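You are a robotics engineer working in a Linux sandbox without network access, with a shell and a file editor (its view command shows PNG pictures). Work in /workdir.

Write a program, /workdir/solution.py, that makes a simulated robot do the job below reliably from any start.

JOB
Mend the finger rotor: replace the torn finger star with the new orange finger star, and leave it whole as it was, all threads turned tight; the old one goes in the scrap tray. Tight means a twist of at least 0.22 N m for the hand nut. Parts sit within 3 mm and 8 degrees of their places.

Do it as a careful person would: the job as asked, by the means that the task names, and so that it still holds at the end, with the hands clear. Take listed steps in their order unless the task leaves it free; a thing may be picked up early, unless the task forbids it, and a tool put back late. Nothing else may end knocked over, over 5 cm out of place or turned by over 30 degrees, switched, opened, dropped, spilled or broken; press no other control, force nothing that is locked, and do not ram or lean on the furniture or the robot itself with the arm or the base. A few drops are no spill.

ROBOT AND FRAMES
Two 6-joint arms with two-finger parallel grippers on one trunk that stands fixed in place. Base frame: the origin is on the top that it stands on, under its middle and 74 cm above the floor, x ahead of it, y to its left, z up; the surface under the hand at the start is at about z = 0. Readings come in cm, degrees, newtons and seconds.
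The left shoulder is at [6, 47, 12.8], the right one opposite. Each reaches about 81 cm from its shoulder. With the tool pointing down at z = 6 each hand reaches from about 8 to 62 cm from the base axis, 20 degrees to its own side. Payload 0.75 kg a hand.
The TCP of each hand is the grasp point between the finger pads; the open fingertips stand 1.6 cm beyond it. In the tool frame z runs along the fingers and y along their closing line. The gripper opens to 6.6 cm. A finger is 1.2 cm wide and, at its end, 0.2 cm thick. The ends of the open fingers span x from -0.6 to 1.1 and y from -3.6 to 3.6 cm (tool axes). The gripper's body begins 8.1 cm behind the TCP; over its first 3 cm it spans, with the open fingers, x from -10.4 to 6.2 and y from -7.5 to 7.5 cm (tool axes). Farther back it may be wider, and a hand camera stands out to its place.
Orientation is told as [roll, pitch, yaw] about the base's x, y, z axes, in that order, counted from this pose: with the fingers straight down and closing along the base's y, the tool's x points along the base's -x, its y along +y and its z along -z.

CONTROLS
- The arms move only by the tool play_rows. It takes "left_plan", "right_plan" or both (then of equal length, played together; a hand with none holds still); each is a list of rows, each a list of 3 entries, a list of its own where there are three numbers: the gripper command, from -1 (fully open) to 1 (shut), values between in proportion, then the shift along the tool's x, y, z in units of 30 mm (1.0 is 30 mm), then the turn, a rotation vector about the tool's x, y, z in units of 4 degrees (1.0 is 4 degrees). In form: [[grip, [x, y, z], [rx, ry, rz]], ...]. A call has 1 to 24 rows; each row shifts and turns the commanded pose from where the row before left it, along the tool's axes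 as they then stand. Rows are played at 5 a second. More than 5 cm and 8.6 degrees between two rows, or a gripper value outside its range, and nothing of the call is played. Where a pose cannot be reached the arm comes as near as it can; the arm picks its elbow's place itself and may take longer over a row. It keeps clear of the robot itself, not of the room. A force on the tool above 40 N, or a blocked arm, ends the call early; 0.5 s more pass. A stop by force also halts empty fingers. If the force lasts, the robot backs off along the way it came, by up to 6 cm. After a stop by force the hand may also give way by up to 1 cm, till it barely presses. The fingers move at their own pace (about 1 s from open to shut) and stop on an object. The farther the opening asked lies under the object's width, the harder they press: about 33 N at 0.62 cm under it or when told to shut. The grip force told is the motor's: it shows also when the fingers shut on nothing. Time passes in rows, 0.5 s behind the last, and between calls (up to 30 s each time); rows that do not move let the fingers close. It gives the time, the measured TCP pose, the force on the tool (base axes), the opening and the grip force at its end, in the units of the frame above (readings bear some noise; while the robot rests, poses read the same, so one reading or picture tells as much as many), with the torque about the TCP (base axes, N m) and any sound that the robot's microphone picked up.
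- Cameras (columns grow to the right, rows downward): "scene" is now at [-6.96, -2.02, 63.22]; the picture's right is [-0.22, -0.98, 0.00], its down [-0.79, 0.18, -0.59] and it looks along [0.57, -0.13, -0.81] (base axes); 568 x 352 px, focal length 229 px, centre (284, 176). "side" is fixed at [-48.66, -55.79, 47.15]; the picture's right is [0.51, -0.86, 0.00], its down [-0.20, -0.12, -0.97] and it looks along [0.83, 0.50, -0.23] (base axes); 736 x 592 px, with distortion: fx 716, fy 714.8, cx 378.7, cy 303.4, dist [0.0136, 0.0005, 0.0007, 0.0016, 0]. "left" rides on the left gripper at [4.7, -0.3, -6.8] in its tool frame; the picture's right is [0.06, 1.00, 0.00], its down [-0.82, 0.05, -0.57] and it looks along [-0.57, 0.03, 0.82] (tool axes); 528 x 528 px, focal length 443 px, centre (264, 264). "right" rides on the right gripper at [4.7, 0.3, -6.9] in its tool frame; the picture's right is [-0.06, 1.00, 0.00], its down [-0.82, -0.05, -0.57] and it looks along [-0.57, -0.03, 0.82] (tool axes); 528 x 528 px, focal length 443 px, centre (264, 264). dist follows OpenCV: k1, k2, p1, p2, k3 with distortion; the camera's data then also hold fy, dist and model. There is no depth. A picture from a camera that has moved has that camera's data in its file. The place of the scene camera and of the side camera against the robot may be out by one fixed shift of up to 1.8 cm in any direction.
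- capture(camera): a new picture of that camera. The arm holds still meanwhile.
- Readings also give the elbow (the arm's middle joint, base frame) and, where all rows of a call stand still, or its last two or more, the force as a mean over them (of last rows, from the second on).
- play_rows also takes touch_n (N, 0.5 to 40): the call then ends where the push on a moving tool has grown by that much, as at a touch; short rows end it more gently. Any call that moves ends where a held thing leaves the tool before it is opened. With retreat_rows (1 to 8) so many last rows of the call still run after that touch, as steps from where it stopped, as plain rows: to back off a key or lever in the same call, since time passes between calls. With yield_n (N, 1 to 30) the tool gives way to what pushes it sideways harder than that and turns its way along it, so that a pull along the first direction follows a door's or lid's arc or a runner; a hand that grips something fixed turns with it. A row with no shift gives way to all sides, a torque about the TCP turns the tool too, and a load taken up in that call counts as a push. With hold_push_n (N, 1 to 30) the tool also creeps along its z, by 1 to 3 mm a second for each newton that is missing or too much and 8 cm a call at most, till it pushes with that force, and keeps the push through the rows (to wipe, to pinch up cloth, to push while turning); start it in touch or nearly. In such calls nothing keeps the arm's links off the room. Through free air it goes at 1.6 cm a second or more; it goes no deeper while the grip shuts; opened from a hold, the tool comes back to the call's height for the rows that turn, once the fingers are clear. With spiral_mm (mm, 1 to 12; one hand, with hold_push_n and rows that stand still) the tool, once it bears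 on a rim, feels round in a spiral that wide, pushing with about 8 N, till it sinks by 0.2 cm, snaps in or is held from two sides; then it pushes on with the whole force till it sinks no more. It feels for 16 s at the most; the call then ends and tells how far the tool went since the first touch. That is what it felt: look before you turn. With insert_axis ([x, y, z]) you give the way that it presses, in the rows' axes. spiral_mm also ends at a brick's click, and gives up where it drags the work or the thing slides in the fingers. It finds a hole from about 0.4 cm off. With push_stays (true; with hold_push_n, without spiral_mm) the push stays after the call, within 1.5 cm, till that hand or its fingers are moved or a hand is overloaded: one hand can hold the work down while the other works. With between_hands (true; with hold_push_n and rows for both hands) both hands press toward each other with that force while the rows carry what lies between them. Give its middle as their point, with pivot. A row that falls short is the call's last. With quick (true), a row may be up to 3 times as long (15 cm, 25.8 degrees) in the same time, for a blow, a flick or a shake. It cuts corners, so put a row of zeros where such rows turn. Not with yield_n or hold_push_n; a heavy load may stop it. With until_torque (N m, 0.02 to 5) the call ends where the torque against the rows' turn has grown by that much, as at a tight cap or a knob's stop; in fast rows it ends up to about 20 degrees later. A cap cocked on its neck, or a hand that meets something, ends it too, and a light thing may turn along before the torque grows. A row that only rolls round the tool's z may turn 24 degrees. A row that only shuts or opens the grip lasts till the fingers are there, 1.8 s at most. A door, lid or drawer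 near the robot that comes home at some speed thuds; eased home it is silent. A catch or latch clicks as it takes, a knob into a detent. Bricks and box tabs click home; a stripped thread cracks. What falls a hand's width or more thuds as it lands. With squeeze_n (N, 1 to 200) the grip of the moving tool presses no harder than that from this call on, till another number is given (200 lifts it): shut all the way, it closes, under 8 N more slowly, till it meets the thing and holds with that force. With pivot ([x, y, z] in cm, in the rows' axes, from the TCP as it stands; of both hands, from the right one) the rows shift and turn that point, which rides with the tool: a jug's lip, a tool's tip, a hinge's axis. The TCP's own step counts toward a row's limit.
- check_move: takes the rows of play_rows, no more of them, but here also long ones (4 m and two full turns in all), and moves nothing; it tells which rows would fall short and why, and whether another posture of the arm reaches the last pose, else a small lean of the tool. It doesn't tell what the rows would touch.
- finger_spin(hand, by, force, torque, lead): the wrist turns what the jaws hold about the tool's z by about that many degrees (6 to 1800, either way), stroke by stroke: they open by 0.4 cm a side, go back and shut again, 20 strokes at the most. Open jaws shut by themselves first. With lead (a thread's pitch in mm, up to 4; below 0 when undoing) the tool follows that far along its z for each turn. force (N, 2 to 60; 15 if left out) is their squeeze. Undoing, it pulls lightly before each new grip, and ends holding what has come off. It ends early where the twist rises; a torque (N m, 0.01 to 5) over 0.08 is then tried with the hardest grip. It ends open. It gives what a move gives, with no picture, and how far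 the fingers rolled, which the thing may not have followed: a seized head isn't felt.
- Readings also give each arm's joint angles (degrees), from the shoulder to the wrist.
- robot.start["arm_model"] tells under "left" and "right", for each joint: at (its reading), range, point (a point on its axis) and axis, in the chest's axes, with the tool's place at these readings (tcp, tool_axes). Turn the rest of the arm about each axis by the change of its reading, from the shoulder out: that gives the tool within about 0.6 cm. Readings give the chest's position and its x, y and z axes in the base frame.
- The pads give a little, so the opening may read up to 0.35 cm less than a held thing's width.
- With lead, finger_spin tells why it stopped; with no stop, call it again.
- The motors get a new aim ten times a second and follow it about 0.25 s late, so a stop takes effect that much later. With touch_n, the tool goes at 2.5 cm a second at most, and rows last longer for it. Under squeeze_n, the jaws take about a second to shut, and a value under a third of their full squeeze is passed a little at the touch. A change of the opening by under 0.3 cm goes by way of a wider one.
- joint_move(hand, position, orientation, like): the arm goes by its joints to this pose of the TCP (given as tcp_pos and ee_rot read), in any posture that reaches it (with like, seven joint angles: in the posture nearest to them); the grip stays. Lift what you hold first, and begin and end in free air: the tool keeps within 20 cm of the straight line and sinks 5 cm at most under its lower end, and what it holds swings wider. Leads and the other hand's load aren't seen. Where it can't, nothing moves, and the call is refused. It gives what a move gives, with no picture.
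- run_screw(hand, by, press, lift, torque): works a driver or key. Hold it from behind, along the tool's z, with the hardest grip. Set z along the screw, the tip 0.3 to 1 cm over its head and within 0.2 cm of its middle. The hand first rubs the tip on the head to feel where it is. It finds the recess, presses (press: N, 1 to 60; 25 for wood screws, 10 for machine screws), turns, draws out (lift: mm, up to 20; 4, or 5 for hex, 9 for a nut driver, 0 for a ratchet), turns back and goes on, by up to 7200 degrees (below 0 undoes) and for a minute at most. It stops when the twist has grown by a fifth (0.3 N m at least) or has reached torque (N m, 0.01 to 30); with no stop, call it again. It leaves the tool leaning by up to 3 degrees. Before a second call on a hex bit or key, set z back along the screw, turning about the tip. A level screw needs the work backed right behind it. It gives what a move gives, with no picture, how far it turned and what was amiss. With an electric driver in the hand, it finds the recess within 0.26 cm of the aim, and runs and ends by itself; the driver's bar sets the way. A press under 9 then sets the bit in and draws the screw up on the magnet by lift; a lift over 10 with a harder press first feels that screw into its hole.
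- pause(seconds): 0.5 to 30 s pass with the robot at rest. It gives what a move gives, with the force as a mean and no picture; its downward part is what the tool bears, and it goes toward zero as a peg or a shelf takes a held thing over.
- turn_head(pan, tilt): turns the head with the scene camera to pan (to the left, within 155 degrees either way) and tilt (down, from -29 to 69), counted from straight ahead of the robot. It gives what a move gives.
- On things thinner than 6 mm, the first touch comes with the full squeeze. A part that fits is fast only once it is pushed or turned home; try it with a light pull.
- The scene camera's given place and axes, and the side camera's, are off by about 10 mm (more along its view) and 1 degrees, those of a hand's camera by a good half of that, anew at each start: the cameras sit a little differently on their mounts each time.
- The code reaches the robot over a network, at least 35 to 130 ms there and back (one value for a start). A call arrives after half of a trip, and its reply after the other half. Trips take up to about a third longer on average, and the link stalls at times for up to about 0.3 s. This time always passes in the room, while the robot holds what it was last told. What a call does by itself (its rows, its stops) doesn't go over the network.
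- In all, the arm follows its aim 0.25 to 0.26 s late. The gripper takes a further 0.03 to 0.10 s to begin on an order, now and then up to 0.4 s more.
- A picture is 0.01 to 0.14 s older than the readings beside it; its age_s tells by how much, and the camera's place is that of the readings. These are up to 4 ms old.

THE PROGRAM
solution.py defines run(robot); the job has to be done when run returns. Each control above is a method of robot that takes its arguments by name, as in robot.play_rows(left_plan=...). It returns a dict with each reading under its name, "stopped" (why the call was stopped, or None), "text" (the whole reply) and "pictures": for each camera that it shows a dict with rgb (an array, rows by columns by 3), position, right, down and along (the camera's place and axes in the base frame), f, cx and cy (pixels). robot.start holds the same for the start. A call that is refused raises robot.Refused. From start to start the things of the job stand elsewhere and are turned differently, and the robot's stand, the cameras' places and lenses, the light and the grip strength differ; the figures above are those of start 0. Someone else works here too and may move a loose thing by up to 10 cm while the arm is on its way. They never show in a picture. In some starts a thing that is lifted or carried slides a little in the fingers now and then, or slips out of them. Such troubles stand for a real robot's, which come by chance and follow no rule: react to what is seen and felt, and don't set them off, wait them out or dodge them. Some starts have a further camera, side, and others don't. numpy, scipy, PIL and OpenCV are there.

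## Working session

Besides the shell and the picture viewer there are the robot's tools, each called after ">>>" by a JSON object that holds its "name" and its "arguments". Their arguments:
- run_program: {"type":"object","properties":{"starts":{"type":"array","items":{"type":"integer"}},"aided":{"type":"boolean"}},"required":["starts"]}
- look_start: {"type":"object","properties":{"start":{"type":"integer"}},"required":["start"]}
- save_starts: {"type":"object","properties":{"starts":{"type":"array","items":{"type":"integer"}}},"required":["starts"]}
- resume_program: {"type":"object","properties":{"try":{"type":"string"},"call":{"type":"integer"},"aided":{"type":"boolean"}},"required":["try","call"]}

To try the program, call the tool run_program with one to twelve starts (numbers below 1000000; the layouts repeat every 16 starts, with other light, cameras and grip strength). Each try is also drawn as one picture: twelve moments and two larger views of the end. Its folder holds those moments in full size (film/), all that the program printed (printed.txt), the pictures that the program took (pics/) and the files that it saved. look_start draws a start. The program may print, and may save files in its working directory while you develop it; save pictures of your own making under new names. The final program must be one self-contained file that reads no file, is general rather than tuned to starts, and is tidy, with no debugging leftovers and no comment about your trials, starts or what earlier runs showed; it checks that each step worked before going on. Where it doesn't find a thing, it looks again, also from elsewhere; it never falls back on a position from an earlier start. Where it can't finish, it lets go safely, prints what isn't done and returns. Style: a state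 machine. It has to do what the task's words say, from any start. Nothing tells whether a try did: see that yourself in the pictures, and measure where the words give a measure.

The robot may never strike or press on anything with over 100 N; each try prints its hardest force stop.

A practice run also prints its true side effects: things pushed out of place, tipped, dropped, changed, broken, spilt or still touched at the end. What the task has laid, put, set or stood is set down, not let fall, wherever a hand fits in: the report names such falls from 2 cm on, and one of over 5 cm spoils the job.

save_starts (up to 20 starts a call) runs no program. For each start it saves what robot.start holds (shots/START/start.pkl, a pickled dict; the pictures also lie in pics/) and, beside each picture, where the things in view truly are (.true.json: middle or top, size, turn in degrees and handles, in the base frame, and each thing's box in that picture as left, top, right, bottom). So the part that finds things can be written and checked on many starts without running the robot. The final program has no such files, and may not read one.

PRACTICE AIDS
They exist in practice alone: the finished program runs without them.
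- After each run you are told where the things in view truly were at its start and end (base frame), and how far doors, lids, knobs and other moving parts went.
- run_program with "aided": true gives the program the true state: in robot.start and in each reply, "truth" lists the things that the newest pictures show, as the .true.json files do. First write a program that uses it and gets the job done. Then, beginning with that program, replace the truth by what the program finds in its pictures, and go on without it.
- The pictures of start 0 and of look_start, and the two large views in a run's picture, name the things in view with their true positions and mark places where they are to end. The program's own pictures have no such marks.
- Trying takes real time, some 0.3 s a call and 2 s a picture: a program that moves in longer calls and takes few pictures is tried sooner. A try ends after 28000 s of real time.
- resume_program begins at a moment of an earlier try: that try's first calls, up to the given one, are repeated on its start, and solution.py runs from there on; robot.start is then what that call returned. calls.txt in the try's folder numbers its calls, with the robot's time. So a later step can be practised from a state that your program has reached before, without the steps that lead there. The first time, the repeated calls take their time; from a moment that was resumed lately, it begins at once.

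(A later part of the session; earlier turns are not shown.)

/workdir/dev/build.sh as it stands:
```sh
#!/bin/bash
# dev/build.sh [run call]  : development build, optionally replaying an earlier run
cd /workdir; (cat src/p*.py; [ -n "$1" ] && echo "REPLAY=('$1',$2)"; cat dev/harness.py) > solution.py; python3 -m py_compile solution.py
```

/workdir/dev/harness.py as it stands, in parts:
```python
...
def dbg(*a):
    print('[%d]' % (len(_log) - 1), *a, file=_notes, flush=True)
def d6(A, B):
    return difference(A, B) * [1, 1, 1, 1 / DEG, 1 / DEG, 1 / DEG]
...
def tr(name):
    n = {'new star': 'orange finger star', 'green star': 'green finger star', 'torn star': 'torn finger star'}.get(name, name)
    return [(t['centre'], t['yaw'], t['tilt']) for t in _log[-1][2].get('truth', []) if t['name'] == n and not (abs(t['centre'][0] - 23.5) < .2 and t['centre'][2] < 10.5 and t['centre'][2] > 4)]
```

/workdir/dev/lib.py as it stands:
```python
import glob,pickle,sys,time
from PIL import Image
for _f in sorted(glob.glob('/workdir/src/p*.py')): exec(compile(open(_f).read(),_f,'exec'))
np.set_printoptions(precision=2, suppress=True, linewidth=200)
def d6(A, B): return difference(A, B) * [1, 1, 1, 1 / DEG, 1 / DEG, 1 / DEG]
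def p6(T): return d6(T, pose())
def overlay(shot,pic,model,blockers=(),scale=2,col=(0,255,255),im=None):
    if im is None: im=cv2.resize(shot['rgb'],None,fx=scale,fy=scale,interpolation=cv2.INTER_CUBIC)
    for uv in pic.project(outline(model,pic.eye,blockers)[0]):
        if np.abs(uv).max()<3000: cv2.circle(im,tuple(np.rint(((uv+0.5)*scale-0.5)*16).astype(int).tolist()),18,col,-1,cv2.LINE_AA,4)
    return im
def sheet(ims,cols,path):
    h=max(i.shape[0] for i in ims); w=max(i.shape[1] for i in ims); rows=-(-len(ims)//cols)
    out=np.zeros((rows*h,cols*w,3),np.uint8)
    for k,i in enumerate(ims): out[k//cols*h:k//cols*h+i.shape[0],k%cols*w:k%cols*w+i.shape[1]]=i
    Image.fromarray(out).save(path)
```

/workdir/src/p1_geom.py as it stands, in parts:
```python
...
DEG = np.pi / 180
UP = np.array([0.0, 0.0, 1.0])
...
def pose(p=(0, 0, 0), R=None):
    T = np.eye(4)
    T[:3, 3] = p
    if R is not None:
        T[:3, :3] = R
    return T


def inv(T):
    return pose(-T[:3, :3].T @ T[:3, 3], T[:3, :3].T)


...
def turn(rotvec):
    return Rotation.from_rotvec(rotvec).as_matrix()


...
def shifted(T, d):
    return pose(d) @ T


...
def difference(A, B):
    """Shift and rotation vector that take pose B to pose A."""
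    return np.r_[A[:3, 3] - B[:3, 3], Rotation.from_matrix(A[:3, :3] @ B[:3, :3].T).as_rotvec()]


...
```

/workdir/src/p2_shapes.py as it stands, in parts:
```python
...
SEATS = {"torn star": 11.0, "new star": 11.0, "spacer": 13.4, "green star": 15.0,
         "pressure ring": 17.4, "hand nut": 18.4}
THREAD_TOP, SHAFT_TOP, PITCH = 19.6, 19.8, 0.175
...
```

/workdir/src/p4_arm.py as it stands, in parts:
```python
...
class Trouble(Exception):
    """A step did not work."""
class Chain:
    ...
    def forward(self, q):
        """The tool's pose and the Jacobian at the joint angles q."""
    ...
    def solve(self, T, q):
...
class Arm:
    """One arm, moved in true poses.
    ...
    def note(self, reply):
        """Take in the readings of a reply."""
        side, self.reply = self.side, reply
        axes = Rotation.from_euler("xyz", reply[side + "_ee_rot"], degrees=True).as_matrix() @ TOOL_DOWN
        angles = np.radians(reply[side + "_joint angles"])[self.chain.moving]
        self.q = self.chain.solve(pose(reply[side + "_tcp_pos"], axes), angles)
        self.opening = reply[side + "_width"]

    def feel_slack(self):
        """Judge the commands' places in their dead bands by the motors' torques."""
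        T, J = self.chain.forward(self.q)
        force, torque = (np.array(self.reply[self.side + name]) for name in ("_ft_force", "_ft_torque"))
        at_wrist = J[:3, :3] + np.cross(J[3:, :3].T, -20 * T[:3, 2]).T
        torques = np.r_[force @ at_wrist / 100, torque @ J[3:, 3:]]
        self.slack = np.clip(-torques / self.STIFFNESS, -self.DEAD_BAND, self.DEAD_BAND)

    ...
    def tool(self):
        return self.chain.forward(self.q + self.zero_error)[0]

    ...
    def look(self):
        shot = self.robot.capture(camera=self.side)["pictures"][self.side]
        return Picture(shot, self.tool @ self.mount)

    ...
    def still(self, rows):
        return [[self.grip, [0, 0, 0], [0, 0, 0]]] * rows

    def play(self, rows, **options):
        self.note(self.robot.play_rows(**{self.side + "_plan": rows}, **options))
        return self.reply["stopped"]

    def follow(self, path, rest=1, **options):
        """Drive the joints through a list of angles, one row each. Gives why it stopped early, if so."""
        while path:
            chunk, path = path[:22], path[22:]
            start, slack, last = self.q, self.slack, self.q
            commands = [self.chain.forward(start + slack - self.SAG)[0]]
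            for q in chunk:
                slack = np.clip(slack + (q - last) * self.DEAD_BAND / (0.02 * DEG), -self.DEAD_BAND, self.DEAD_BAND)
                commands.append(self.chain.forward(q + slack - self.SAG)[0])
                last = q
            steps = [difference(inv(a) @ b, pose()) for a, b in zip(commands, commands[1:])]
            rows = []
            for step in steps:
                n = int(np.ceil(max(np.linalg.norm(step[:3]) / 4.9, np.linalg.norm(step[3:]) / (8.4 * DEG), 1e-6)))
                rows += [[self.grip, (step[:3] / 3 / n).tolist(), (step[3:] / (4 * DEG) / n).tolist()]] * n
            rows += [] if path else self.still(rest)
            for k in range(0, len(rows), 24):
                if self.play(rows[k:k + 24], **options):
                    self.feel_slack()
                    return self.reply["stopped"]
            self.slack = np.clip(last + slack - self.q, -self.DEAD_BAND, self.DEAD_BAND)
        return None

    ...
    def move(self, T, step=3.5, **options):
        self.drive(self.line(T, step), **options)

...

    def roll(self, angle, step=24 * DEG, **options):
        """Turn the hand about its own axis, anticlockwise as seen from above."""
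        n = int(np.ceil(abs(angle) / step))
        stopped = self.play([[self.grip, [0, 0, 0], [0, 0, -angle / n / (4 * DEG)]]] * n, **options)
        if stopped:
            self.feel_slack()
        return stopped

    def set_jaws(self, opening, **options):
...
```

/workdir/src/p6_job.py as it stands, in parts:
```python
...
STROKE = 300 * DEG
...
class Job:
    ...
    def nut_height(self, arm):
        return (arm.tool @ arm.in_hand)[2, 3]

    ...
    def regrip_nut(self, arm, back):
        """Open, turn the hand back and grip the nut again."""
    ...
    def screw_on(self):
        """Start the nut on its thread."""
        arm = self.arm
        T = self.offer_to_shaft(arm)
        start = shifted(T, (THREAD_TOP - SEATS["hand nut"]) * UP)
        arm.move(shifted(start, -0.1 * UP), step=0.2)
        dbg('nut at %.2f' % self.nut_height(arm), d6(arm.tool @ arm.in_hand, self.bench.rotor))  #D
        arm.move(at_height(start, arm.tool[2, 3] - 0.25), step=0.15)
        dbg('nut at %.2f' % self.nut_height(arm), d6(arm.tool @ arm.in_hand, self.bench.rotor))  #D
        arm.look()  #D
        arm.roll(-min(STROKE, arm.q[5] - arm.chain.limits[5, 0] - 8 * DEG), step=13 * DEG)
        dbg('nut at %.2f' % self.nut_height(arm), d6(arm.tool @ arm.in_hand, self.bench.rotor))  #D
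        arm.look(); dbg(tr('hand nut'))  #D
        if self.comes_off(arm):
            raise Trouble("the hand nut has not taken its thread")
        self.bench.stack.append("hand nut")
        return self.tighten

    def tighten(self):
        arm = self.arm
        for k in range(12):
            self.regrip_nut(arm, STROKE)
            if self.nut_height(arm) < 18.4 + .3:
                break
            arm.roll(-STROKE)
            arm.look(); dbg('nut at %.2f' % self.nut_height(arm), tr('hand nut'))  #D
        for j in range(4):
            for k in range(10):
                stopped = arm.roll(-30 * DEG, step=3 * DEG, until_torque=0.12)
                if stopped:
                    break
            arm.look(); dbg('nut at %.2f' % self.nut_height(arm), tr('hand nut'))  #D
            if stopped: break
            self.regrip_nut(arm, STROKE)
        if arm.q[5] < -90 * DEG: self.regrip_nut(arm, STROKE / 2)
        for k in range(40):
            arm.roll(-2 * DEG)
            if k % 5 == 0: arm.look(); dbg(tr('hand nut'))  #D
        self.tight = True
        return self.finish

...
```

View /workdir/v/a.png

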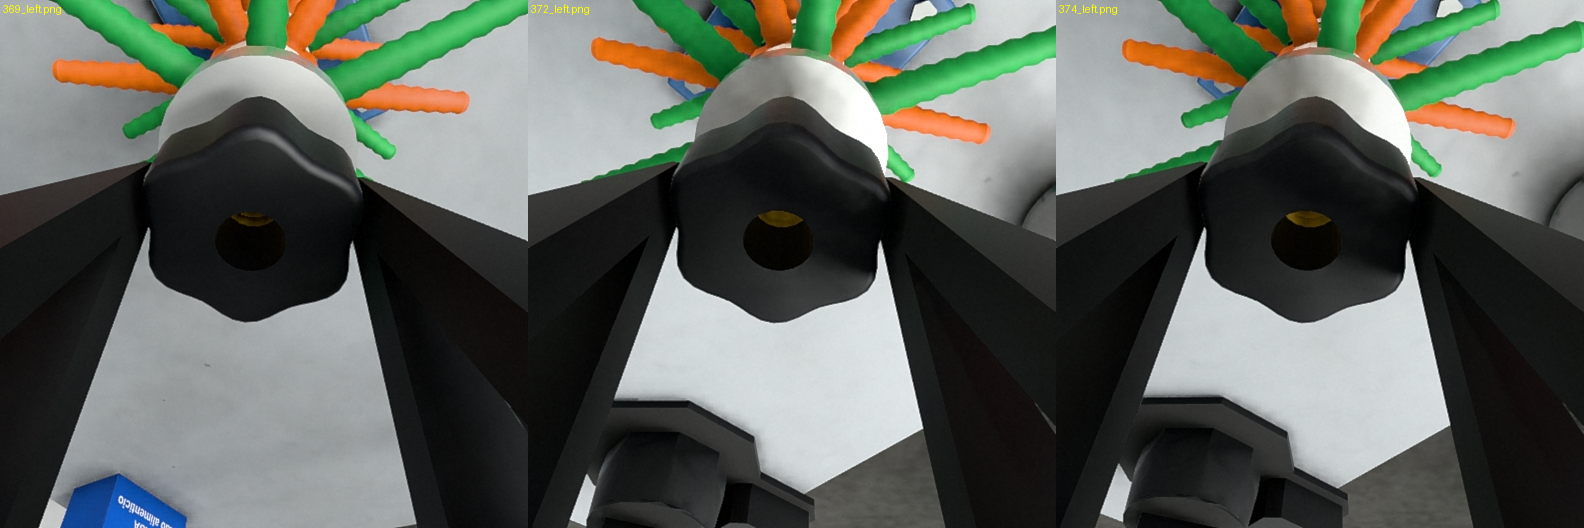

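```bash
cd /workdir; cat > dev/t13.py <<'E'
exec(open('/workdir/dev/lib.py').read())
log=pickle.load(open('runs/%s/log.pkl'%sys.argv[1],'rb'))
class R: pass
r=R(); r.start=log[0][2]; A=Arm(r,'left')
cmd=None
for i in range(int(sys.argv[2]),int(sys.argv[3])+1):
    n,kw,rep=log[i]
    if 'left_tcp_pos' not in rep: continue
    A.note(rep); T,J=A.chain.forward(A.q)
    F,Tq=np.array(rep['left_ft_force']),np.array(rep['left_ft_torque'])
    at_wrist = J[:3, :3] + np.cross(J[3:, :3].T, -20 * T[:3, 2]).T
    tq=np.r_[F @ at_wrist / 100, Tq @ J[3:, 3:]]
    dq=-tq/A.STIFFNESS
    if cmd is None: cmd=A.chain.forward(A.q+dq-A.SAG)[0]; qc=A.q+dq-A.SAG
    else:
        for row in kw.get('left_plan',[]):
            cmd=cmd@pose(np.array(row[1])*3,turn(np.array(row[2])*4*DEG)); qc=A.chain.solve(cmd,qc)
    print(i,len(kw.get('left_plan',[])),'z %.2f'%T[2,3],'q',A.q/DEG,'felt',dq/DEG,'tracked',(qc+A.SAG-A.q)/DEG)
E
python3 dev/t13.py 011_start0 316 327; python3 dev/t13.py 011_start0 31 62
```

```text
316 5 z 13.75 q [ 47.52  -3.9  112.19   0.24  71.29  10.41] felt [ 0.04 -1.38 -0.55 -0.27  0.31  0.09] tracked [ 0.04 -1.38 -0.55 -0.27  0.31  0.09]
317 15 z 23.92 q [ 67.34  20.02  60.5    0.52  99.59 125.9 ] felt [ 0.1   0.48 -0.53 -0.25  0.37  0.11] tracked [ 0.44  0.21 -0.22 -0.53 -0.08  0.28]
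318 2 z 23.87 q [ 67.94  20.66  59.61  -1.17 100.44 126.21] felt [ 0.21  0.45 -0.48 -0.25  0.25 -0.11] tracked [ 0.55  0.44 -0.41 -0.8   0.38  0.39]
320 3 z 22.62 q [ 68.24  20.64  62.06  -1.65  98.37 126.49] felt [ 0.09 -1.7   0.25 -0.43 -0.33  0.24] tracked [ 0.45 -2.12  0.68 -0.6  -0.43  0.28]
321 2 z 22.62 q [ 68.17  20.5   62.28  -1.47  98.53 126.55] felt [-0.05 -1.68  0.01  0.24  0.33 -0.06] tracked [ 0.19 -1.98  0.46 -0.41  0.16  0.22]
322 5 z 21.93 q [ 67.98  20.04  64.31  -1.27  96.55 125.92] felt [ 0.12 -1.26  0.41 -0.13 -0.55 -0.25] tracked [ 0.31 -2.09  0.64 -0.54 -0.48  0.25]
323 3 z 21.92 q [ 68.05  19.74  64.79  -1.42  96.   126.28] felt [ 0.44 -0.49  0.72 -1.46 -0.94  0.59] tracked [ 0.59 -1.83  0.7  -0.8  -0.47  0.58]
325 23 z 22.25 q [  68.31   19.11   65.11   -1.68   95.72 -166.08] felt [ 0.04 -0.54 -0.29  0.14  0.36 -0.4 ] tracked [ 0.34 -1.21  0.38 -0.59 -0.21 -0.33]
327 2 z 22.61 q [  68.32   19.66   63.58   -1.59   97.06 -167.  ] felt [-0.2   0.4  -0.59  0.32  0.39 -0.24] tracked [ 0.34  0.31 -0.31 -0.72  0.27 -0.11]
31 4 z 20.66 q [  67.34   19.57   67.45    0.41   93.16 -114.86] felt [ 0.08 -1.27  0.41 -0.09 -0.34 -0.01] tracked [ 0.08 -1.27  0.41 -0.09 -0.34 -0.01]
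32 2 z 21.09 q [  67.36   19.57   66.63    0.37   94.3  -114.83] felt [-0.03 -1.39 -0.51 -0.16  0.34  0.02] tracked [ 0.05 -1.28 -0.14 -0.05 -0.32 -0.04]
33 1 z 21.14 q [  67.37   19.43   66.75    0.46   94.14 -114.82] felt [-0.1  -1.49 -0.08  0.53 -0.6   0.3 ] tracked [ 0.05 -1.14 -0.26 -0.14 -0.17 -0.05]
34 12 z 21.26 q [ 67.21  19.3   66.7    0.54  94.27 166.33] felt [ 0.64 -1.09  0.17 -1.43 -0.36  0.49] tracked [ 0.19 -1.05 -0.17 -0.17 -0.34  0.6 ]
35 2 z 21.26 q [ 67.26  20.07  65.55   0.44  95.56 167.08] felt [ 0.25  1.43 -0.38  0.78  0.5   0.57] tracked [ 0.14  0.51 -0.53 -0.06  0.03 -0.12]
36 2 z 21.26 q [ 67.16  19.24  66.8    0.66  94.16 166.79] felt [-0.05 -0.59  0.52  0.64 -0.6  -0.38] tracked [-0.04 -0.99  0.24  0.07 -0.4  -0.58]
37 1 z 21.27 q [ 67.18  19.19  66.85   0.61  93.94 166.8 ] felt [-0.21 -1.05  0.23  0.01 -0.32  0.06] tracked [-0.07 -0.94  0.19  0.12 -0.18 -0.59]
38 13 z 21.24 q [  67.1    19.11   67.04    0.75   93.99 -132.57] felt [ 0.1  -1.11 -0.23  0.16  0.38  0.11] tracked [ 0.03 -0.84 -0.02 -0.06 -0.21 -1.21]
39 2 z 21.25 q [  67.11   19.05   67.11    0.8    93.21 -133.56] felt [-0.31 -1.15  0.36  0.22 -0.35 -0.03] tracked [ 0.02 -0.78 -0.1  -0.1   0.05 -0.21]
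40 2 z 21.21 q [  67.09   19.04   67.21    0.93   93.25 -132.77] felt [ 0.03 -1.7   0.21  0.47  0.18 -0.06] tracked [ 0.04 -0.76 -0.2  -0.24  0.53 -0.01]
41 1 z 21.23 q [  67.06   19.05   67.15    0.8    93.44 -132.41] felt [ 0.24 -1.95 -0.02  0.84 -0.39  0.06] tracked [ 0.07 -0.78 -0.14 -0.11  0.34 -0.37]
42 13 z 21.40 q [ 67.16  18.93  67.01   0.76  93.47 165.88] felt [ 0.01 -1.59 -0.5   1.15  0.45  0.48] tracked [-0.04 -0.68  0.04 -0.02  0.27  0.73]
43 2 z 21.40 q [ 67.15  19.52  66.11   0.78  94.5  166.49] felt [-0.17  0.99 -0.4   1.14  0.62  0.55] tracked [-0.04  0.91 -0.96 -0.03  0.46  0.13]
44 2 z 21.40 q [ 67.11  19.19  66.61   0.88  93.94 166.45] felt [-0.31 -1.15  0.4   0.25 -0.56 -0.47] tracked [ 0.07 -1.08  0.3  -0.24 -0.62 -0.49]
45 1 z 21.41 q [ 67.09  19.14  66.66   0.9   93.84 166.43] felt [-0.18 -1.45  0.25  0.18 -0.38 -0.12] tracked [ 0.08 -1.04  0.25 -0.26 -0.52 -0.47]
46 13 z 21.36 q [  67.17   19.02   66.94    0.65   93.4  -133.11] felt [ 0.04 -1.31  0.28 -0.02 -0.32 -0.19] tracked [ 0.02 -0.9  -0.06 -0.06 -0.06 -0.91]
47 2 z 21.37 q [  67.12   19.03   66.9     0.75   94.21 -133.65] felt [-0.26 -1.18 -0.2  -0.09  0.35  0.03] tracked [ 0.07 -0.91 -0.02 -0.16 -0.03 -0.38]
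48 2 z 21.41 q [  67.12   19.04   66.82    0.75   94.29 -133.65] felt [ 0.09 -0.86 -0.36 -0.01 -0.06 -0.17] tracked [ 0.07 -0.91  0.06 -0.15 -0.68 -0.38]
49 2 z 21.44 q [  67.19   18.96   66.89    0.58   93.32 -133.6 ] felt [ 0.18 -1.14  0.14 -0.2  -0.37  0.39] tracked [ 0.   -0.83 -0.01  0.02 -0.23 -0.43]
50 2 z 21.26 q [  67.21   18.86   67.38    0.72   92.92 -133.57] felt [ 0.02 -1.08  0.12  0.42  0.23 -0.47] tracked [-0.02 -0.73 -0.04 -0.13  0.17 -0.46]
51 1 z 21.26 q [  67.11   18.88   67.35    0.58   93.08 -133.78] felt [-0.25 -1.38 -0.16  0.66 -0.02 -0.57] tracked [ 0.08 -0.75 -0.02  0.01  0.01 -0.25]
52 13 z 21.38 q [ 67.21  18.76  67.3    0.64  93.01 165.42] felt [ 0.   -1.77  0.18  1.26 -0.2   0.7 ] tracked [-0.03 -0.65  0.06 -0.01  0.05  0.54]
53 2 z 21.39 q [ 67.2   19.03  66.87   0.66  93.48 165.82] felt [-0.28  0.97 -0.4   1.37  0.61  0.58] tracked [-0.04  1.23 -1.6  -0.01  0.81  0.2 ]
54 2 z 21.39 q [ 67.2   19.03  66.87   0.66  93.48 165.82] felt [-0.24 -1.39 -0.04  1.31 -0.28 -0.24] tracked [-0.   -1.09 -0.3  -0.06 -0.29 -0.32]
55 1 z 21.42 q [ 67.15  19.    66.87   0.78  93.45 165.88] felt [-0.23 -1.35 -0.12  0.3  -0.32 -0.69] tracked [ 0.04 -1.06 -0.29 -0.18 -0.26 -0.38]
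56 13 z 21.55 q [  67.14   18.82   66.9     0.78   93.23 -133.43] felt [ 0.06 -1.59  0.03 -0.3  -0.24 -0.12] tracked [ 0.07 -0.85 -0.35 -0.22 -0.02 -1.06]
57 2 z 21.23 q [  67.19   19.3    66.77    0.68   94.3  -134.18] felt [-0.06  0.75 -0.1  -0.07  0.16 -0.15] tracked [ 0.04  1.1  -0.24 -0.16 -0.01 -0.29]
58 2 z 21.74 q [  67.27   19.6    65.34    0.59   94.51 -133.81] felt [-0.1   0.59 -0.44  0.15  0.16 -0.24] tracked [-0.03  0.81 -0.13 -0.06 -0.21  0.13]
59 2 z 21.57 q [  67.22   19.61   65.65    0.3    94.34 -133.37] felt [-0.18  0.28  0.17  0.09  0.14 -0.16] tracked [ 0.01  0.8   0.32 -0.13 -0.04 -0.3 ]
60 2 z 21.27 q [  67.21   19.63   66.2     0.56   95.1  -133.37] felt [-0.08  0.39  0.12  0.19  0.19  0.25] tracked [ 0.02  0.78  0.03  0.1  -0.02 -0.31]
61 1 z 21.27 q [  67.34   19.7    66.08    0.84   95.14 -133.41] felt [-0.43  0.93  0.01  0.5   0.4  -0.06] tracked [-0.11  0.7   0.15 -0.18 -0.05 -0.26]
62 13 z 21.34 q [ 67.06  19.65  66.03   0.85  94.99 165.71] felt [ 0.09  0.71  0.2  -0.22  0.58  0.31] tracked [ 0.16  0.74  0.23 -0.15  0.07  0.61]
```

```bash
cd /workdir; python3 - <<'E'
p='src/p4_arm.py'; s=open(p).read()
s=s.replace('''    def roll(self, angle, step=24 * DEG, **options):
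        """Turn the hand about its own axis, anticlockwise as seen from above."""
        n = int(np.ceil(abs(angle) / step))
        stopped = self.play([[self.grip, [0, 0, 0], [0, 0, -angle / n / (4 * DEG)]]] * n, **options)
        if stopped:
            self.feel_slack()
        return stopped
''','''    def lean(self, push):
        """Bear down with so many newtons (below zero: pull up), by the shoulder alone. Gives the rise."""
        start, height, wanted = self.q, self.tool[2, 3], np.zeros(6)
        lever = -self.chain.forward(start)[1][2, 1] / 100
        wanted[1] = np.sign(push) * self.DEAD_BAND[1] + push * lever / self.STIFFNESS[1]
        now, then = (self.chain.forward(start + slack - self.SAG)[0] for slack in (self.slack, wanted))
        if self.play(self.rows_between(now, then) + self.still(2)):
            self.feel_slack()
            raise Trouble(f"the {self.side} arm was {self.reply['stopped']}")
        self.slack = start + wanted - self.q
        return self.tool[2, 3] - height

    def roll(self, angle, step=24 * DEG, **options):
        """Turn the hand about its own axis, anticlockwise as seen from above. Gives why it stopped early, if so."""
        n, start = int(np.ceil(abs(angle) / step)), self.q
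        stopped = self.play([[self.grip, [0, 0, 0], [0, 0, float(-angle / n / (4 * DEG))]]] * n, **options)
        self.slack = np.r_[(self.slack + start - self.q)[:5], np.sign(angle) * self.DEAD_BAND[5]]
        if stopped:
            self.feel_slack()
        return stopped
''')
s=s.replace('''            steps = [difference(inv(a) @ b, pose()) for a, b in zip(commands, commands[1:])]
            rows = []
            for step in steps:
                n = int(np.ceil(max(np.linalg.norm(step[:3]) / 4.9, np.linalg.norm(step[3:]) / (8.4 * DEG), 1e-6)))
                rows += [[self.grip, (step[:3] / 3 / n).tolist(), (step[3:] / (4 * DEG) / n).tolist()]] * n
''','''            rows = [row for a, b in zip(commands, commands[1:]) for row in self.rows_between(a, b)]
''')
s=s.replace('''    def play(self, rows, **options):''','''    def rows_between(self, A, B):
        step = difference(inv(A) @ B, pose())
        n = int(np.ceil(max(np.linalg.norm(step[:3]) / 4.9, np.linalg.norm(step[3:]) / (8.4 * DEG), 1e-6)))
        return [[self.grip, (step[:3] / 3 / n).tolist(), (step[3:] / (4 * DEG) / n).tolist()]] * n

    def play(self, rows, **options):''')
open(p,'w').write(s)
p='src/p6_job.py'; s=open(p).read()
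a=s.index('        start = shifted(T, (THREAD_TOP'); b=s.index('        self.bench.stack.append("hand nut")')
s=s[:a]+'''        start = shifted(T, (19.55 - SEATS["hand nut"]) * UP)
        arm.move(start, step=0.2)
        dbg('nut at %.2f' % self.nut_height(arm), d6(arm.tool @ arm.in_hand, self.bench.rotor))  #D
        arm.lean(3)
        dbg('nut at %.2f' % self.nut_height(arm), d6(arm.tool @ arm.in_hand, self.bench.rotor))  #D
        arm.look(); dbg(tr('hand nut'))  #D
        for k in range(4):
            arm.roll(-min(STROKE / 4, arm.q[5] - arm.chain.limits[5, 0] - 8 * DEG), step=13 * DEG)
            dbg('nut at %.2f' % self.nut_height(arm), d6(arm.tool @ arm.in_hand, self.bench.rotor))  #D
        arm.look(); dbg(tr('hand nut'))  #D
        if arm.lean(-3) > 0.25:
            raise Trouble("the hand nut has not taken its thread")
        arm.lean(0)
'''+s[b:]
s=s.replace('''            self.regrip_nut(arm, STROKE)
            if self.nut_height(arm) < 18.4 + .3:
                break
''','''            self.regrip_nut(arm, STROKE)
            if self.nut_height(arm) < 18.4 + .3:
                break
            arm.lean(0.5)
''')
open(p,'w').write(s)
E
dev/build.sh 010_start0 319
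```

```text
(no output)
```

>>> {"name": "resume_program", "arguments": {"try": "runs/010_start0", "call": 319, "aided": true}}

```text
start 0: the program ran to its end; ended at 702 s after 144 calls; force stops 0; side effects: none; picture: runs/012_start0/film.png
truly, at the start (base frame, cm): orange finger star middle [23.5, 5.0, 4.2], turned -90.0 degrees; spacer middle [23.5, 5.0, 6.2], turned -90.0 degrees; green finger star middle [23.5, 5.0, 8.2], turned -90.0 degrees; spacer middle [23.5, 5.0, 10.2], turned -90.0 degrees; orange finger star middle [32.9, -9.0, 1.2], turned -157.0 degrees; spacer middle [23.5, 5.0, 14.2], turned -90.0 degrees; green finger star middle [23.5, 5.0, 16.2], turned -90.0 degrees; pressure ring middle [23.5, 5.0, 17.9], turned -90.0 degrees; hand nut middle [23.5, 5.0, 19.5], turned -90.0 degrees; torn finger star middle [23.5, 5.0, 12.2], turned -90.0 degrees; rotor scrap top [29.0, -35.0, 0.4], turned -90.0 degrees; scrap tray middle [29.0, -35.0, 1.8], turned -90.0 degrees; leaflet middle [60.2, -30.1, 13.3], turned -98.0 degrees
truly, at the end (base frame, cm): orange finger star middle [23.5, 5.0, 4.2], turned -90.0 degrees; spacer middle [23.5, 5.0, 6.2], turned -90.0 degrees; green finger star middle [23.5, 5.0, 8.2], turned -90.0 degrees; spacer middle [23.5, 5.0, 10.2], turned -90.0 degrees; orange finger star middle [23.5, 5.0, 12.2], turned -150.0 degrees; spacer middle [23.6, 5.0, 14.2], turned -101.0 degrees; green finger star middle [23.5, 4.9, 16.2], turned -30.0 degrees; pressure ring middle [23.5, 5.0, 17.9], turned -122.0 degrees; hand nut middle [23.5, 5.0, 19.5], turned -15.0 degrees; torn finger star middle [29.0, -35.1, 1.6], turned -165.0 degrees; rotor scrap top [29.0, -35.0, 0.4], turned -90.0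 degrees; scrap tray middle [29.0, -35.0, 1.8], turned -90.0 degrees; filter screen middle [44.5, -55.0, 2.9], turned -98.0 degrees; leaflet middle [60.2, -30.1, 13.3], turned -98.0 degrees; grease box middle [65.0, 49.0, 3.5], turned -84.0 degrees
solution.py:64: RuntimeWarning: invalid value encountered in matmul
  return pose(d) @ T
```

```bash
cd /workdir; awk '/STATE screw_on/{f=1} f' runs/012_start0/notes.txt | grep -v "w 5.7\|w 5.8" | cut -c1-210
```

```text
[315] STATE screw_on hand nut left
[319] in hand hand nut q 0.81 76 [ 0.    0.01 -0.   -0.03  0.19  0.02] tilt 0.3 [([23.5, 4.9, 22.5], 90.0, 2)]
[319] rotor q 0.81 212 [-0.04 -0.   -0.03 -0.02 -0.11 -0.05]
[320]    .  l 3  t 486.7 [23.44, 4.86, 22.65] [-0.1, -1.9, 58.4] F [6.4, -14.3, 5.3] T [0.19, 0.19, 0.01] w 4.09 32.7  
[321]    .  l 2  t 487.7 [23.35, 5.0, 22.73] [-0.1, -2.0, 58.4] F [6.1, -13.5, 3.8] T [-0.29, -0.03, -0.06] w 4.09 32.7  
[321] offered [  -0.08    0.04   20.31    0.56    0.39 -179.95]
[322]    .  l 5  t 489.2 [23.44, 5.03, 21.94] [0.0, -1.8, 58.2] F [5.5, -15.2, 2.4] T [0.18, -0.28, 0.08] w 4.09 33.3  
[322] nut at 19.49 [ -0.     0.05  19.49  -0.09  -0.24 179.78]
[323]    .  l 3  t 490.4 [23.44, 5.03, 21.93] [0.0, -1.8, 58.1] F [2.7, -5.8, 14.5] T [0.27, 0.04, -0.06] w 4.09 33.2  
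[323] nut at 19.48 [ -0.     0.05  19.48  -0.09  -0.24 179.68]
[324] [([23.5, 5.0, 20.6], 90.0, 0)]
[325]    .  l 6  t 492.2 [23.47, 4.94, 21.82] [1.5, -0.5, -16.0] F [-2.2, 5.9, 1.3] T [-0.47, 0.04, 0.01] w 4.09 32.7  
[325] nut at 19.37 [ -0.02   0.08  19.37   2.26  -1.72 105.6 ]
[326]    .  l 6  t 494.0 [23.4, 4.87, 21.79] [0.8, 1.4, -91.0] F [-1.5, 0.2, 6.5] T [-0.16, -0.18, 0.03] w 4.09 33.0  
[326] nut at 19.35 [ 0.02  0.09 19.35  3.25 -2.43 30.57]
[327]    .  l 6  t 495.8 [23.32, 4.92, 21.64] [-1.5, 1.1, -166.3] F [-2.3, 4.8, 6.0] T [-0.63, -0.16, 0.03] w 4.09 32.4  
[327] nut at 19.20 [  0.04   0.06  19.2    3.4   -2.12 -44.72]
[328]    .  l 6  t 497.5 [23.36, 4.99, 21.6] [-1.7, -1.3, 124.8] F [-1.5, 1.0, 7.2] T [0.0, -0.01, 0.03] w 4.09 33.3  
[328] nut at 19.15 [   0.03    0.03   19.15    2.35   -0.85 -113.66]
[329] [([23.5, 5.0, 20.4], 155.0, 0)]
[330]    .  l 3  t 498.8 [23.35, 5.0, 21.61] [-1.7, -1.2, 124.6] F [6.6, -16.6, -6.9] T [0.05, 0.2, 0.02] w 4.09 32.9  
[331]    .  l 3  t 499.9 [23.35, 5.0, 21.6] [-1.7, -1.1, 124.6] F [4.8, -11.9, 4.8] T [0.24, 0.06, 0.02] w 4.09 32.9  
[331] STATE tighten hand nut left
[336]    .  l 1  t 508.1 [23.41, 5.01, 21.76] [-0.2, 0.9, 63.8] F [4.4, -10.1, -0.3] T [0.38, 0.34, 0.01] w 4.07 32.6  
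[337]    .  l 3  t 509.2 [23.42, 5.01, 21.75] [-0.2, 0.9, 64.1] F [-2.1, 6.9, 0.4] T [-0.03, 0.31, -0.07] w 4.07 32.8  
[338]    .  l 13  t 512.4 [23.43, 5.0, 21.6] [0.6, 0.1, 125.0] F [-3.5, 11.3, -0.3] T [-0.51, 0.14, 0.04] w 4.09 33.0  
[339] nut at 18.99 [([23.5, 5.0, 20.3], -144.0, 0)]
[344]    .  l 1  t 521.1 [23.43, 5.03, 21.57] [0.1, 0.2, 64.2] F [-3.7, 10.7, -2.3] T [-0.25, -0.02, -0.01] w 4.09 32.3  
[345]    .  l 3  t 522.3 [23.43, 5.03, 21.56] [0.1, 0.1, 64.2] F [0.6, -1.4, 5.9] T [0.05, 0.22, -0.01] w 4.09 32.6  
[346]    .  l 13  t 525.5 [23.4, 5.01, 21.42] [0.0, -0.3, 125.0] F [-2.0, 7.0, 0.0] T [-0.42, 0.0, 0.03] w 4.09 33.1  
[347] nut at 18.84 [([23.5, 5.0, 20.2], -83.0, 0)]
[351]    .  l 1  t 533.1 [23.38, 4.92, 21.44] [0.3, 0.1, 64.0] F [-0.9, 3.4, 2.7] T [-0.16, 0.14, 0.01] w 4.09 33.3  
[352]    .  l 3  t 534.3 [23.38, 4.92, 21.44] [0.3, 0.0, 64.0] F [-1.0, 5.9, 3.9] T [-0.04, 0.15, -0.01] w 4.09 33.0  
[353]    .  l 13  t 537.5 [23.46, 4.91, 21.29] [-0.1, -0.6, 125.0] F [-4.2, 10.3, 0.9] T [-0.12, -0.4, 0.06] w 4.09 33.4  
[354] nut at 18.69 [([23.5, 5.0, 20.0], -22.0, 0)]
[358]    .  l 1  t 544.9 [23.42, 4.98, 21.32] [0.2, 0.2, 64.2] F [5.0, -12.7, 4.5] T [0.44, 0.57, -0.02] w 4.07 33.1  
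[359]    .  l 10 {'until_torque': 0.12} t 547.9 [23.42, 4.99, 21.31] [-0.2, 0.3, 34.9] F [0.5, 1.0, -7.7] T [-0.25, -0.03, 0.07] w 4.07 33.0  
[360]    .  l 10 {'until_torque': 0.12} t 550.4 [23.43, 4.98, 21.29] [-0.3, 0.2, 4.8] F [-1.1, 3.8, -10.7] T [-0.43, -0.15, 0.06] w 4.07 32.7  
[361]    .  l 10 {'until_torque': 0.12} t 553.0 [23.43, 4.97, 21.28] [-0.4, 0.1, -25.0] F [0.0, 1.8, -8.3] T [-0.47, -0.05, 0.07] w 4.07 32.7  
[362]    .  l 10 {'until_torque': 0.12} t 555.5 [23.42, 4.96, 21.27] [-0.2, -0.1, -55.1] F [-1.3, 3.5, -12.6] T [-0.51, -0.05, 0.06] w 4.07 33.4  
[363]    .  l 10 {'until_torque': 0.12} t 558.1 [23.42, 4.99, 21.25] [-0.2, -0.2, -85.5] F [2.0, -8.3, -0.5] T [0.21, 0.02, 0.06] w 4.07 33.0  
[364]    .  l 10 {'until_torque': 0.12} t 560.6 [23.4, 4.99, 21.24] [0.0, -0.2, -115.3] F [3.3, -7.1, -0.1] T [0.1, -0.02, 0.05] w 4.07 33.0  
[365]    .  l 10 {'until_torque': 0.12} t 563.2 [23.4, 4.99, 21.22] [0.1, -0.2, -145.2] F [4.5, -11.3, 0.6] T [0.01, -0.21, 0.06] w 4.07 33.4  
[366]    .  l 10 {'until_torque': 0.12} t 565.8 [23.4, 5.0, 21.21] [0.2, -0.2, -175.4] F [3.4, -12.9, 0.4] T [0.11, -0.04, 0.05] w 4.07 33.3  
[367]    .  l 10 {'until_torque': 0.12} t 568.3 [23.4, 5.01, 21.21] [0.2, -0.1, 154.8] F [1.9, -4.1, -2.9] T [-0.03, -0.09, 0.05] w 4.07 33.7  
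[368]    .  l 10 {'until_torque': 0.12} t 570.9 [23.4, 5.0, 21.19] [0.3, 0.0, 124.8] F [0.6, -4.4, -1.9] T [0.01, -0.04, 0.05] w 4.07 32.5  
[369] nut at 18.57 [([23.5, 5.0, 19.9], 39.0, 0)]
[373]    .  l 1  t 577.7 [23.41, 4.99, 21.17] [-0.3, 0.5, 64.4] F [2.8, -6.3, 0.1] T [0.24, 0.41, -0.02] w 4.07 32.6  
[374]    .  l 10 {'until_torque': 0.12} t 581.1 [23.42, 4.99, 21.16] [-0.5, 0.4, 34.7] F [4.9, -10.3, 0.4] T [0.36, 0.32, 0.09] w 4.07 32.9  
[375]    .  l 10 {'until_torque': 0.12} t 583.6 [23.42, 4.98, 21.14] [-0.7, 0.0, 4.9] F [3.7, -10.2, 0.3] T [0.13, 0.19, 0.04] w 4.07 33.2  
[376]    .  l 10 {'until_torque': 0.12} t 586.2 [23.42, 4.97, 21.13] [-0.7, -0.4, -24.9] F [4.8, -9.4, 0.0] T [-0.03, 0.15, 0.07] w 4.07 32.9  
[377]    .  l 10 {'until_torque': 0.12} t 588.8 [23.42, 4.97, 21.13] [-0.5, -0.7, -55.0] F [1.6, -2.9, -1.9] T [-0.12, 0.21, 0.06] w 4.07 32.7  
[378]    .  l 10 {'until_torque': 0.12} t 591.3 [23.41, 4.97, 21.12] [-0.1, -0.8, -85.2] F [4.3, -8.2, 0.2] T [0.09, 0.48, 0.08] w 4.07 33.0  
[379]    .  l 10 {'until_torque': 0.12} t 593.9 [23.4, 4.97, 21.13] [0.3, -0.8, -114.9] F [1.5, 0.3, -5.4] T [-0.31, 0.23, 0.04] w 4.07 33.5  
[380]    .  l 10 {'until_torque': 0.12} t 596.4 [23.4, 4.98, 21.12] [0.6, -0.6, -145.1] F [3.5, -9.1, -0.5] T [0.46, 0.31, 0.04] w 4.07 32.8  
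[381]    .  l 10 {'until_torque': 0.12} t 599.0 [23.4, 4.98, 21.1] [0.8, -0.2, -175.0] F [2.6, -7.7, -0.3] T [0.06, 0.11, 0.08] w 4.07 32.9  
[382]    .  l 10 {'until_torque': 0.12} t 601.5 [23.4, 4.99, 21.09] [0.8, 0.2, 154.9] F [-0.5, 2.5, -4.6] T [-0.35, 0.01, 0.04] w 4.07 33.2  
[383]    .  l 10 {'until_torque': 0.12} t 604.1 [23.4, 4.99, 21.09] [0.6, 0.5, 125.0] F [3.6, -7.5, 0.4] T [0.07, 0.21, 0.09] w 4.07 32.5  
[384] nut at 18.48 [([23.5, 5.0, 19.7], 100.0, 0)]
[388]    .  l 1  t 610.9 [23.43, 5.01, 20.78] [0.3, 0.0, 64.3] F [-6.2, 11.6, -0.5] T [-0.41, -0.46, 0.0] w 4.07 32.8  
[389]    .  l 10 {'until_torque': 0.12} t 613.5 [23.44, 5.0, 20.76] [0.3, 0.2, 34.8] F [-3.4, 8.1, 0.2] T [-0.39, -0.35, 0.05] w 4.07 32.4  
[390]    .  l 10 {'until_torque': 0.12} t 616.1 [23.44, 4.98, 20.74] [0.2, 0.3, 4.9] F [-4.3, 8.8, -0.5] T [-0.46, -0.3, 0.04] w 4.07 32.9  
[391]    .  l 10 {'until_torque': 0.12} t 618.6 [23.44, 4.97, 20.73] [0.0, 0.4, -25.2] F [-3.5, 10.0, 0.3] T [-0.39, -0.24, 0.06] w 4.07 33.0  
[392]    .  l 10 {'until_torque': 0.12} t 621.2 [23.43, 4.94, 20.71] [-0.2, 0.4, -55.0] F [-3.7, 9.1, 0.0] T [-0.06, -0.44, 0.05] w 4.07 32.6  
[393]    .  l 10 {'until_torque': 0.12} t 623.7 [23.42, 4.94, 20.69] [-0.4, 0.3, -85.3] F [0.0, -1.8, 7.7] T [0.34, -0.3, 0.05] w 4.07 32.8  
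[394]    .  l 10 {'until_torque': 0.12} t 626.3 [23.41, 4.93, 20.67] [-0.4, 0.1, -115.1] F [1.8, -1.3, 8.5] T [0.13, -0.09, 0.06] w 4.07 31.9  
[395]    .  l 10 {'until_torque': 0.12} t 628.9 [23.39, 4.94, 20.65] [-0.5, -0.2, -144.8] F [0.6, -1.4, 7.6] T [0.02, -0.08, 0.07] w 4.07 32.7  
[396]    .  l 10 {'until_torque': 0.12} t 631.4 [23.38, 4.95, 20.63] [-0.4, -0.4, -175.0] F [-0.2, -1.9, 10.6] T [0.07, 0.08, 0.05] w 4.07 32.7  
[397]    .  l 10 {'until_torque': 0.12} t 634.0 [23.38, 4.97, 20.62] [-0.2, -0.5, 155.0] F [0.1, 0.0, 6.6] T [0.15, 0.06, 0.05] w 4.07 32.8  
[398]    .  l 10 {'until_torque': 0.12} t 636.5 [23.4, 4.99, 20.6] [0.1, -0.6, 124.8] F [-1.8, 0.0, 6.3] T [0.41, -0.03, 0.06] w 4.07 32.6  
[399] nut at 18.30 [([23.5, 5.0, 19.6], 161.0, 0)]
[404]    .  l 1  t 644.3 [23.38, 4.91, 21.26] [0.3, 0.4, 64.1] F [-1.3, -0.6, -6.2] T [-0.3, -0.27, -0.03] w 4.05 33.3  
[405]    .  l 10 {'until_torque': 0.12} t 647.3 [23.35, 4.94, 21.25] [0.3, 0.7, 34.3] F [-3.2, 3.6, -9.5] T [-0.38, -0.32, 0.06] w 4.05 33.1  
[406]    .  l 10 {'until_torque': 0.12} t 649.8 [23.35, 4.97, 21.24] [0.0, 0.7, 4.6] F [2.7, -5.7, 0.1] T [0.1, -0.04, 0.05] w 4.05 32.9  
[407]    .  l 10 {'until_torque': 0.12} t 652.4 [23.36, 5.01, 21.23] [-0.4, 0.7, -25.5] F [-2.4, 5.4, -7.0] T [-0.17, -0.04, 0.03] w 4.05 33.1  
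[408]    .  l 10 {'until_torque': 0.12} t 655.0 [23.38, 5.06, 21.22] [-0.6, 0.5, -55.5] F [-2.1, 4.2, -8.3] T [-0.13, -0.09, 0.09] w 4.05 33.4  
[409]    .  l 10 {'until_torque': 0.12} t 657.5 [23.42, 5.08, 21.22] [-0.7, 0.1, -85.5] F [-2.6, 5.6, -9.3] T [-0.06, -0.33, 0.05] w 4.03 33.3  
[410]    .  l 10 {'until_torque': 0.12} t 660.4 [23.49, 5.09, 21.25] [-0.7, -0.3, -114.5] F [-0.9, 4.1, -0.3] T [-0.23, 0.17, -0.12] w 4.03 32.6 STOP stopped in row 10 (left hand): the torque grew by the amount
[411] nut at 18.29 [([23.5, 5.0, 19.5], -15.0, 0)]
[412]    .  l 1  t 661.3 [23.49, 5.09, 21.25] [-0.7, -0.3, -114.6] F [-2.7, 3.6, -0.2] T [-0.2, 0.06, 0.2] w 4.03 32.9  
[413] [([23.5, 5.0, 19.5], -15.0, 0)]
[414]    .  l 1  t 662.1 [23.5, 5.1, 21.25] [-0.7, -0.3, -116.5] F [0.5, -2.5, 2.3] T [0.21, -0.02, 0.27] w 3.98 33.2  
[415]    .  l 1  t 663.1 [23.48, 5.05, 21.25] [-0.7, -0.5, -118.3] F [0.4, -1.4, 0.3] T [-0.04, -0.11, 0.36] w 3.98 33.2  
[416]    .  l 1  t 663.8 [23.47, 5.05, 21.25] [-0.7, -0.5, -120.0] F [-3.1, 4.2, -0.7] T [-0.26, -0.18, 0.51] w 3.98 32.6  
[417]    .  l 1  t 664.7 [23.47, 5.05, 21.25] [-0.7, -0.5, -121.3] F [-3.5, 5.2, 0.3] T [-0.29, -0.11, 0.56] w 3.96 32.4  
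[418]    .  l 1  t 665.4 [23.5, 5.1, 21.25] [-0.7, -0.4, -123.1] F [-4.4, 5.3, -0.6] T [-0.3, -0.11, 0.63] w 3.98 32.9  
[419] [([23.5, 5.0, 19.5], -15.0, 0)]
[420]    .  l 1  t 666.3 [23.5, 5.11, 21.25] [-0.7, -0.4, -124.8] F [0.9, -5.4, 6.6] T [0.07, -0.18, 0.71] w 3.98 32.8  
[421]    .  l 1  t 667.0 [23.51, 5.12, 21.25] [-0.7, -0.5, -126.4] F [-1.3, -3.1, 6.2] T [-0.02, -0.21, 0.88] w 3.98 32.6  
[422]    .  l 1  t 667.8 [23.55, 5.13, 21.25] [-0.8, -0.5, -128.6] F [0.2, -2.1, 4.7] T [-0.19, -0.16, 0.77] w 4.0 32.5  
[423]    .  l 1  t 668.6 [23.57, 5.21, 21.25] [-0.8, -0.5, -130.8] F [-0.4, 1.3, 3.9] T [-0.25, -0.13, 0.7] w 4.03 33.1  
[424]    .  l 1  t 669.3 [23.62, 5.25, 21.25] [-0.8, -0.5, -132.7] F [0.3, 0.5, 4.7] T [-0.16, -0.09, 0.66] w 4.03 32.8  
[425] [([23.5, 5.0, 19.5], -15.0, 0)]
[426]    .  l 1  t 670.2 [23.71, 5.28, 21.26] [-0.8, -0.5, -135.0] F [-2.4, 3.9, 0.2] T [0.09, -0.08, 0.61] w 4.0 33.3  
[427]    .  l 1  t 670.9 [23.73, 5.3, 21.26] [-0.8, -0.5, -135.7] F [-0.7, 4.2, 1.1] T [-0.17, -0.07, 1.0] w 4.0 32.9  
[428]    .  l 1  t 671.8 [23.87, 5.32, 21.27] [-0.7, -0.4, -139.1] F [1.5, 1.7, 1.6] T [0.48, 0.42, 0.56] w 3.93 33.3  
[429]    .  l 1  t 672.7 [23.92, 5.37, 21.26] [-0.6, -0.2, -141.1] F [2.1, 1.4, 0.1] T [0.34, 0.28, 0.49] w 3.91 33.0  
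[430]    .  l 1  t 673.5 [23.99, 5.38, 21.24] [-0.6, -0.1, -143.1] F [3.3, -1.0, 2.2] T [0.25, 0.22, 0.49] w 3.91 32.3  
[431] [([23.5, 5.0, 19.5], -15.0, 0)]
[432]    .  l 1  t 674.3 [24.06, 5.41, 21.25] [-0.6, -0.1, -145.0] F [1.6, 2.4, 0.2] T [0.31, 0.12, 0.52] w 3.89 32.8  
[433]    .  l 1  t 675.1 [24.11, 5.43, 21.25] [-0.6, -0.1, -146.6] F [1.6, 2.8, -0.4] T [0.0, 0.0, 0.6] w 3.89 32.6  
[434]    .  l 1  t 675.9 [24.16, 5.45, 21.25] [-0.5, -0.1, -148.7] F [2.5, 4.3, 0.0] T [0.31, 0.25, 0.57] w 3.86 32.9  
[435]    .  l 1  t 676.6 [24.2, 5.46, 21.25] [-0.5, -0.1, -149.7] F [1.2, 5.9, -0.1] T [0.1, -0.02, 0.86] w 3.84 32.7  
[436]    .  l 1  t 677.4 [24.24, 5.47, 21.25] [-0.5, -0.1, -150.5] F [-0.1, 5.3, 0.4] T [0.04, -0.02, 1.13] w 3.84 33.2  
[437] [([23.5, 5.0, 19.5], -15.0, 0)]
[438]    .  l 1  t 678.2 [24.41, 5.47, 21.26] [-0.3, 0.1, -154.7] F [6.8, -0.4, -0.3] T [0.54, 0.33, 0.38] w 3.7 32.5  
[439]    .  l 1  t 679.0 [24.5, 5.44, 21.24] [-0.1, 0.1, -156.6] F [5.9, -0.3, -0.5] T [0.54, 0.14, 0.49] w 3.63 32.6  
[440]    .  l 1  t 679.7 [24.58, 5.42, 21.24] [0.0, 0.1, -158.8] F [8.6, -7.3, 5.8] T [0.51, 0.19, 0.52] w 3.56 33.0  
[441]    .  l 1  t 680.5 [24.62, 5.41, 21.25] [0.1, 0.1, -160.4] F [9.7, -6.8, 5.8] T [0.56, 0.16, 0.61] w 3.54 32.9  
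[442]    .  l 1  t 681.3 [24.66, 5.41, 21.25] [0.1, 0.2, -161.9] F [6.7, 0.7, -2.2] T [0.52, 0.3, 0.64] w 3.5 32.5  
[443] [([23.5, 5.0, 19.5], -15.0, 0)]
[444]    .  l 1  t 682.1 [24.75, 5.41, 21.27] [0.2, 0.4, -163.9] F [9.3, -5.4, 0.6] T [0.56, 0.35, 0.59] w 3.45 31.9  
[445]    .  l 1  t 682.9 [24.79, 5.4, 21.28] [0.2, 0.5, -164.9] F [10.4, -6.1, 1.4] T [0.47, 0.28, 0.82] w 3.43 33.4  
[446]    .  l 1  t 683.6 [24.84, 5.38, 21.27] [0.3, 0.5, -166.1] F [12.5, -11.9, 3.7] T [0.48, 0.18, 1.07] w 3.43 33.4  
[447]    .  l 1  t 684.4 [24.95, 5.27, 21.27] [0.6, 0.6, -169.8] F [13.1, -11.7, 2.6] T [0.98, 0.31, 0.61] w 3.24 32.7  
[448]    .  l 1  t 685.3 [25.01, 5.25, 21.27] [0.8, 0.8, -171.6] F [10.9, -7.7, 0.2] T [0.95, 0.34, 0.69] w 3.15 33.0  
[449] [([23.5, 5.0, 19.5], -15.0, 0)]
[450]    .  l 1  t 686.1 [25.07, 5.2, 21.26] [0.9, 0.9, -173.5] F [13.6, -12.5, 0.6] T [0.96, 0.31, 0.73] w 3.06 32.6  
[451]    .  l 1  t 686.9 [25.12, 5.16, 21.27] [1.0, 1.1, -175.3] F [14.4, -13.8, 1.1] T [1.0, 0.17, 0.79] w 2.99 32.9  
[452]    .  l 1  t 687.6 [25.19, 5.11, 21.29] [1.1, 1.1, -177.6] F [11.7, -7.1, -1.7] T [0.33, -0.06, 0.74] w 2.9 32.7  
[453]    .  l 1  t 688.4 [25.23, 5.07, 21.3] [1.1, 1.2, -179.2] F [13.1, -10.4, -1.3] T [0.49, 0.09, 0.71] w 2.83 33.0  
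[454]    .  l 1  t 689.1 [25.28, 5.01, 21.28] [1.1, 1.3, 178.9] F [15.8, -15.7, -0.2] T [0.59, 0.13, 0.86] w 2.78 33.1  
[455] [([23.5, 5.0, 19.5], -15.0, 0)]
[456]    .  l 1  t 690.1 [25.36, 4.95, 21.29] [1.2, 1.5, 176.5] F [16.6, -19.2, -2.2] T [1.01, 0.17, 0.73] w 2.71 32.6  
[457]    .  l 1  t 690.9 [25.39, 4.87, 21.3] [1.4, 1.7, 174.3] F [19.2, -24.7, 2.5] T [1.01, 0.02, 0.54] w 2.53 32.2  
[458]    .  l 1  t 691.6 [25.43, 4.79, 21.31] [1.6, 1.9, 172.1] F [16.8, -21.2, -6.2] T [0.93, -0.07, 0.59] w 2.39 32.9  
[459]    .  l 1  t 692.5 [25.47, 4.68, 21.3] [1.8, 2.1, 169.8] F [19.7, -26.4, -0.1] T [0.7, -0.13, 0.54] w 2.23 33.0  
[459] STATE finish hand nut left
[463] real 343 s, cpu 22 s
```

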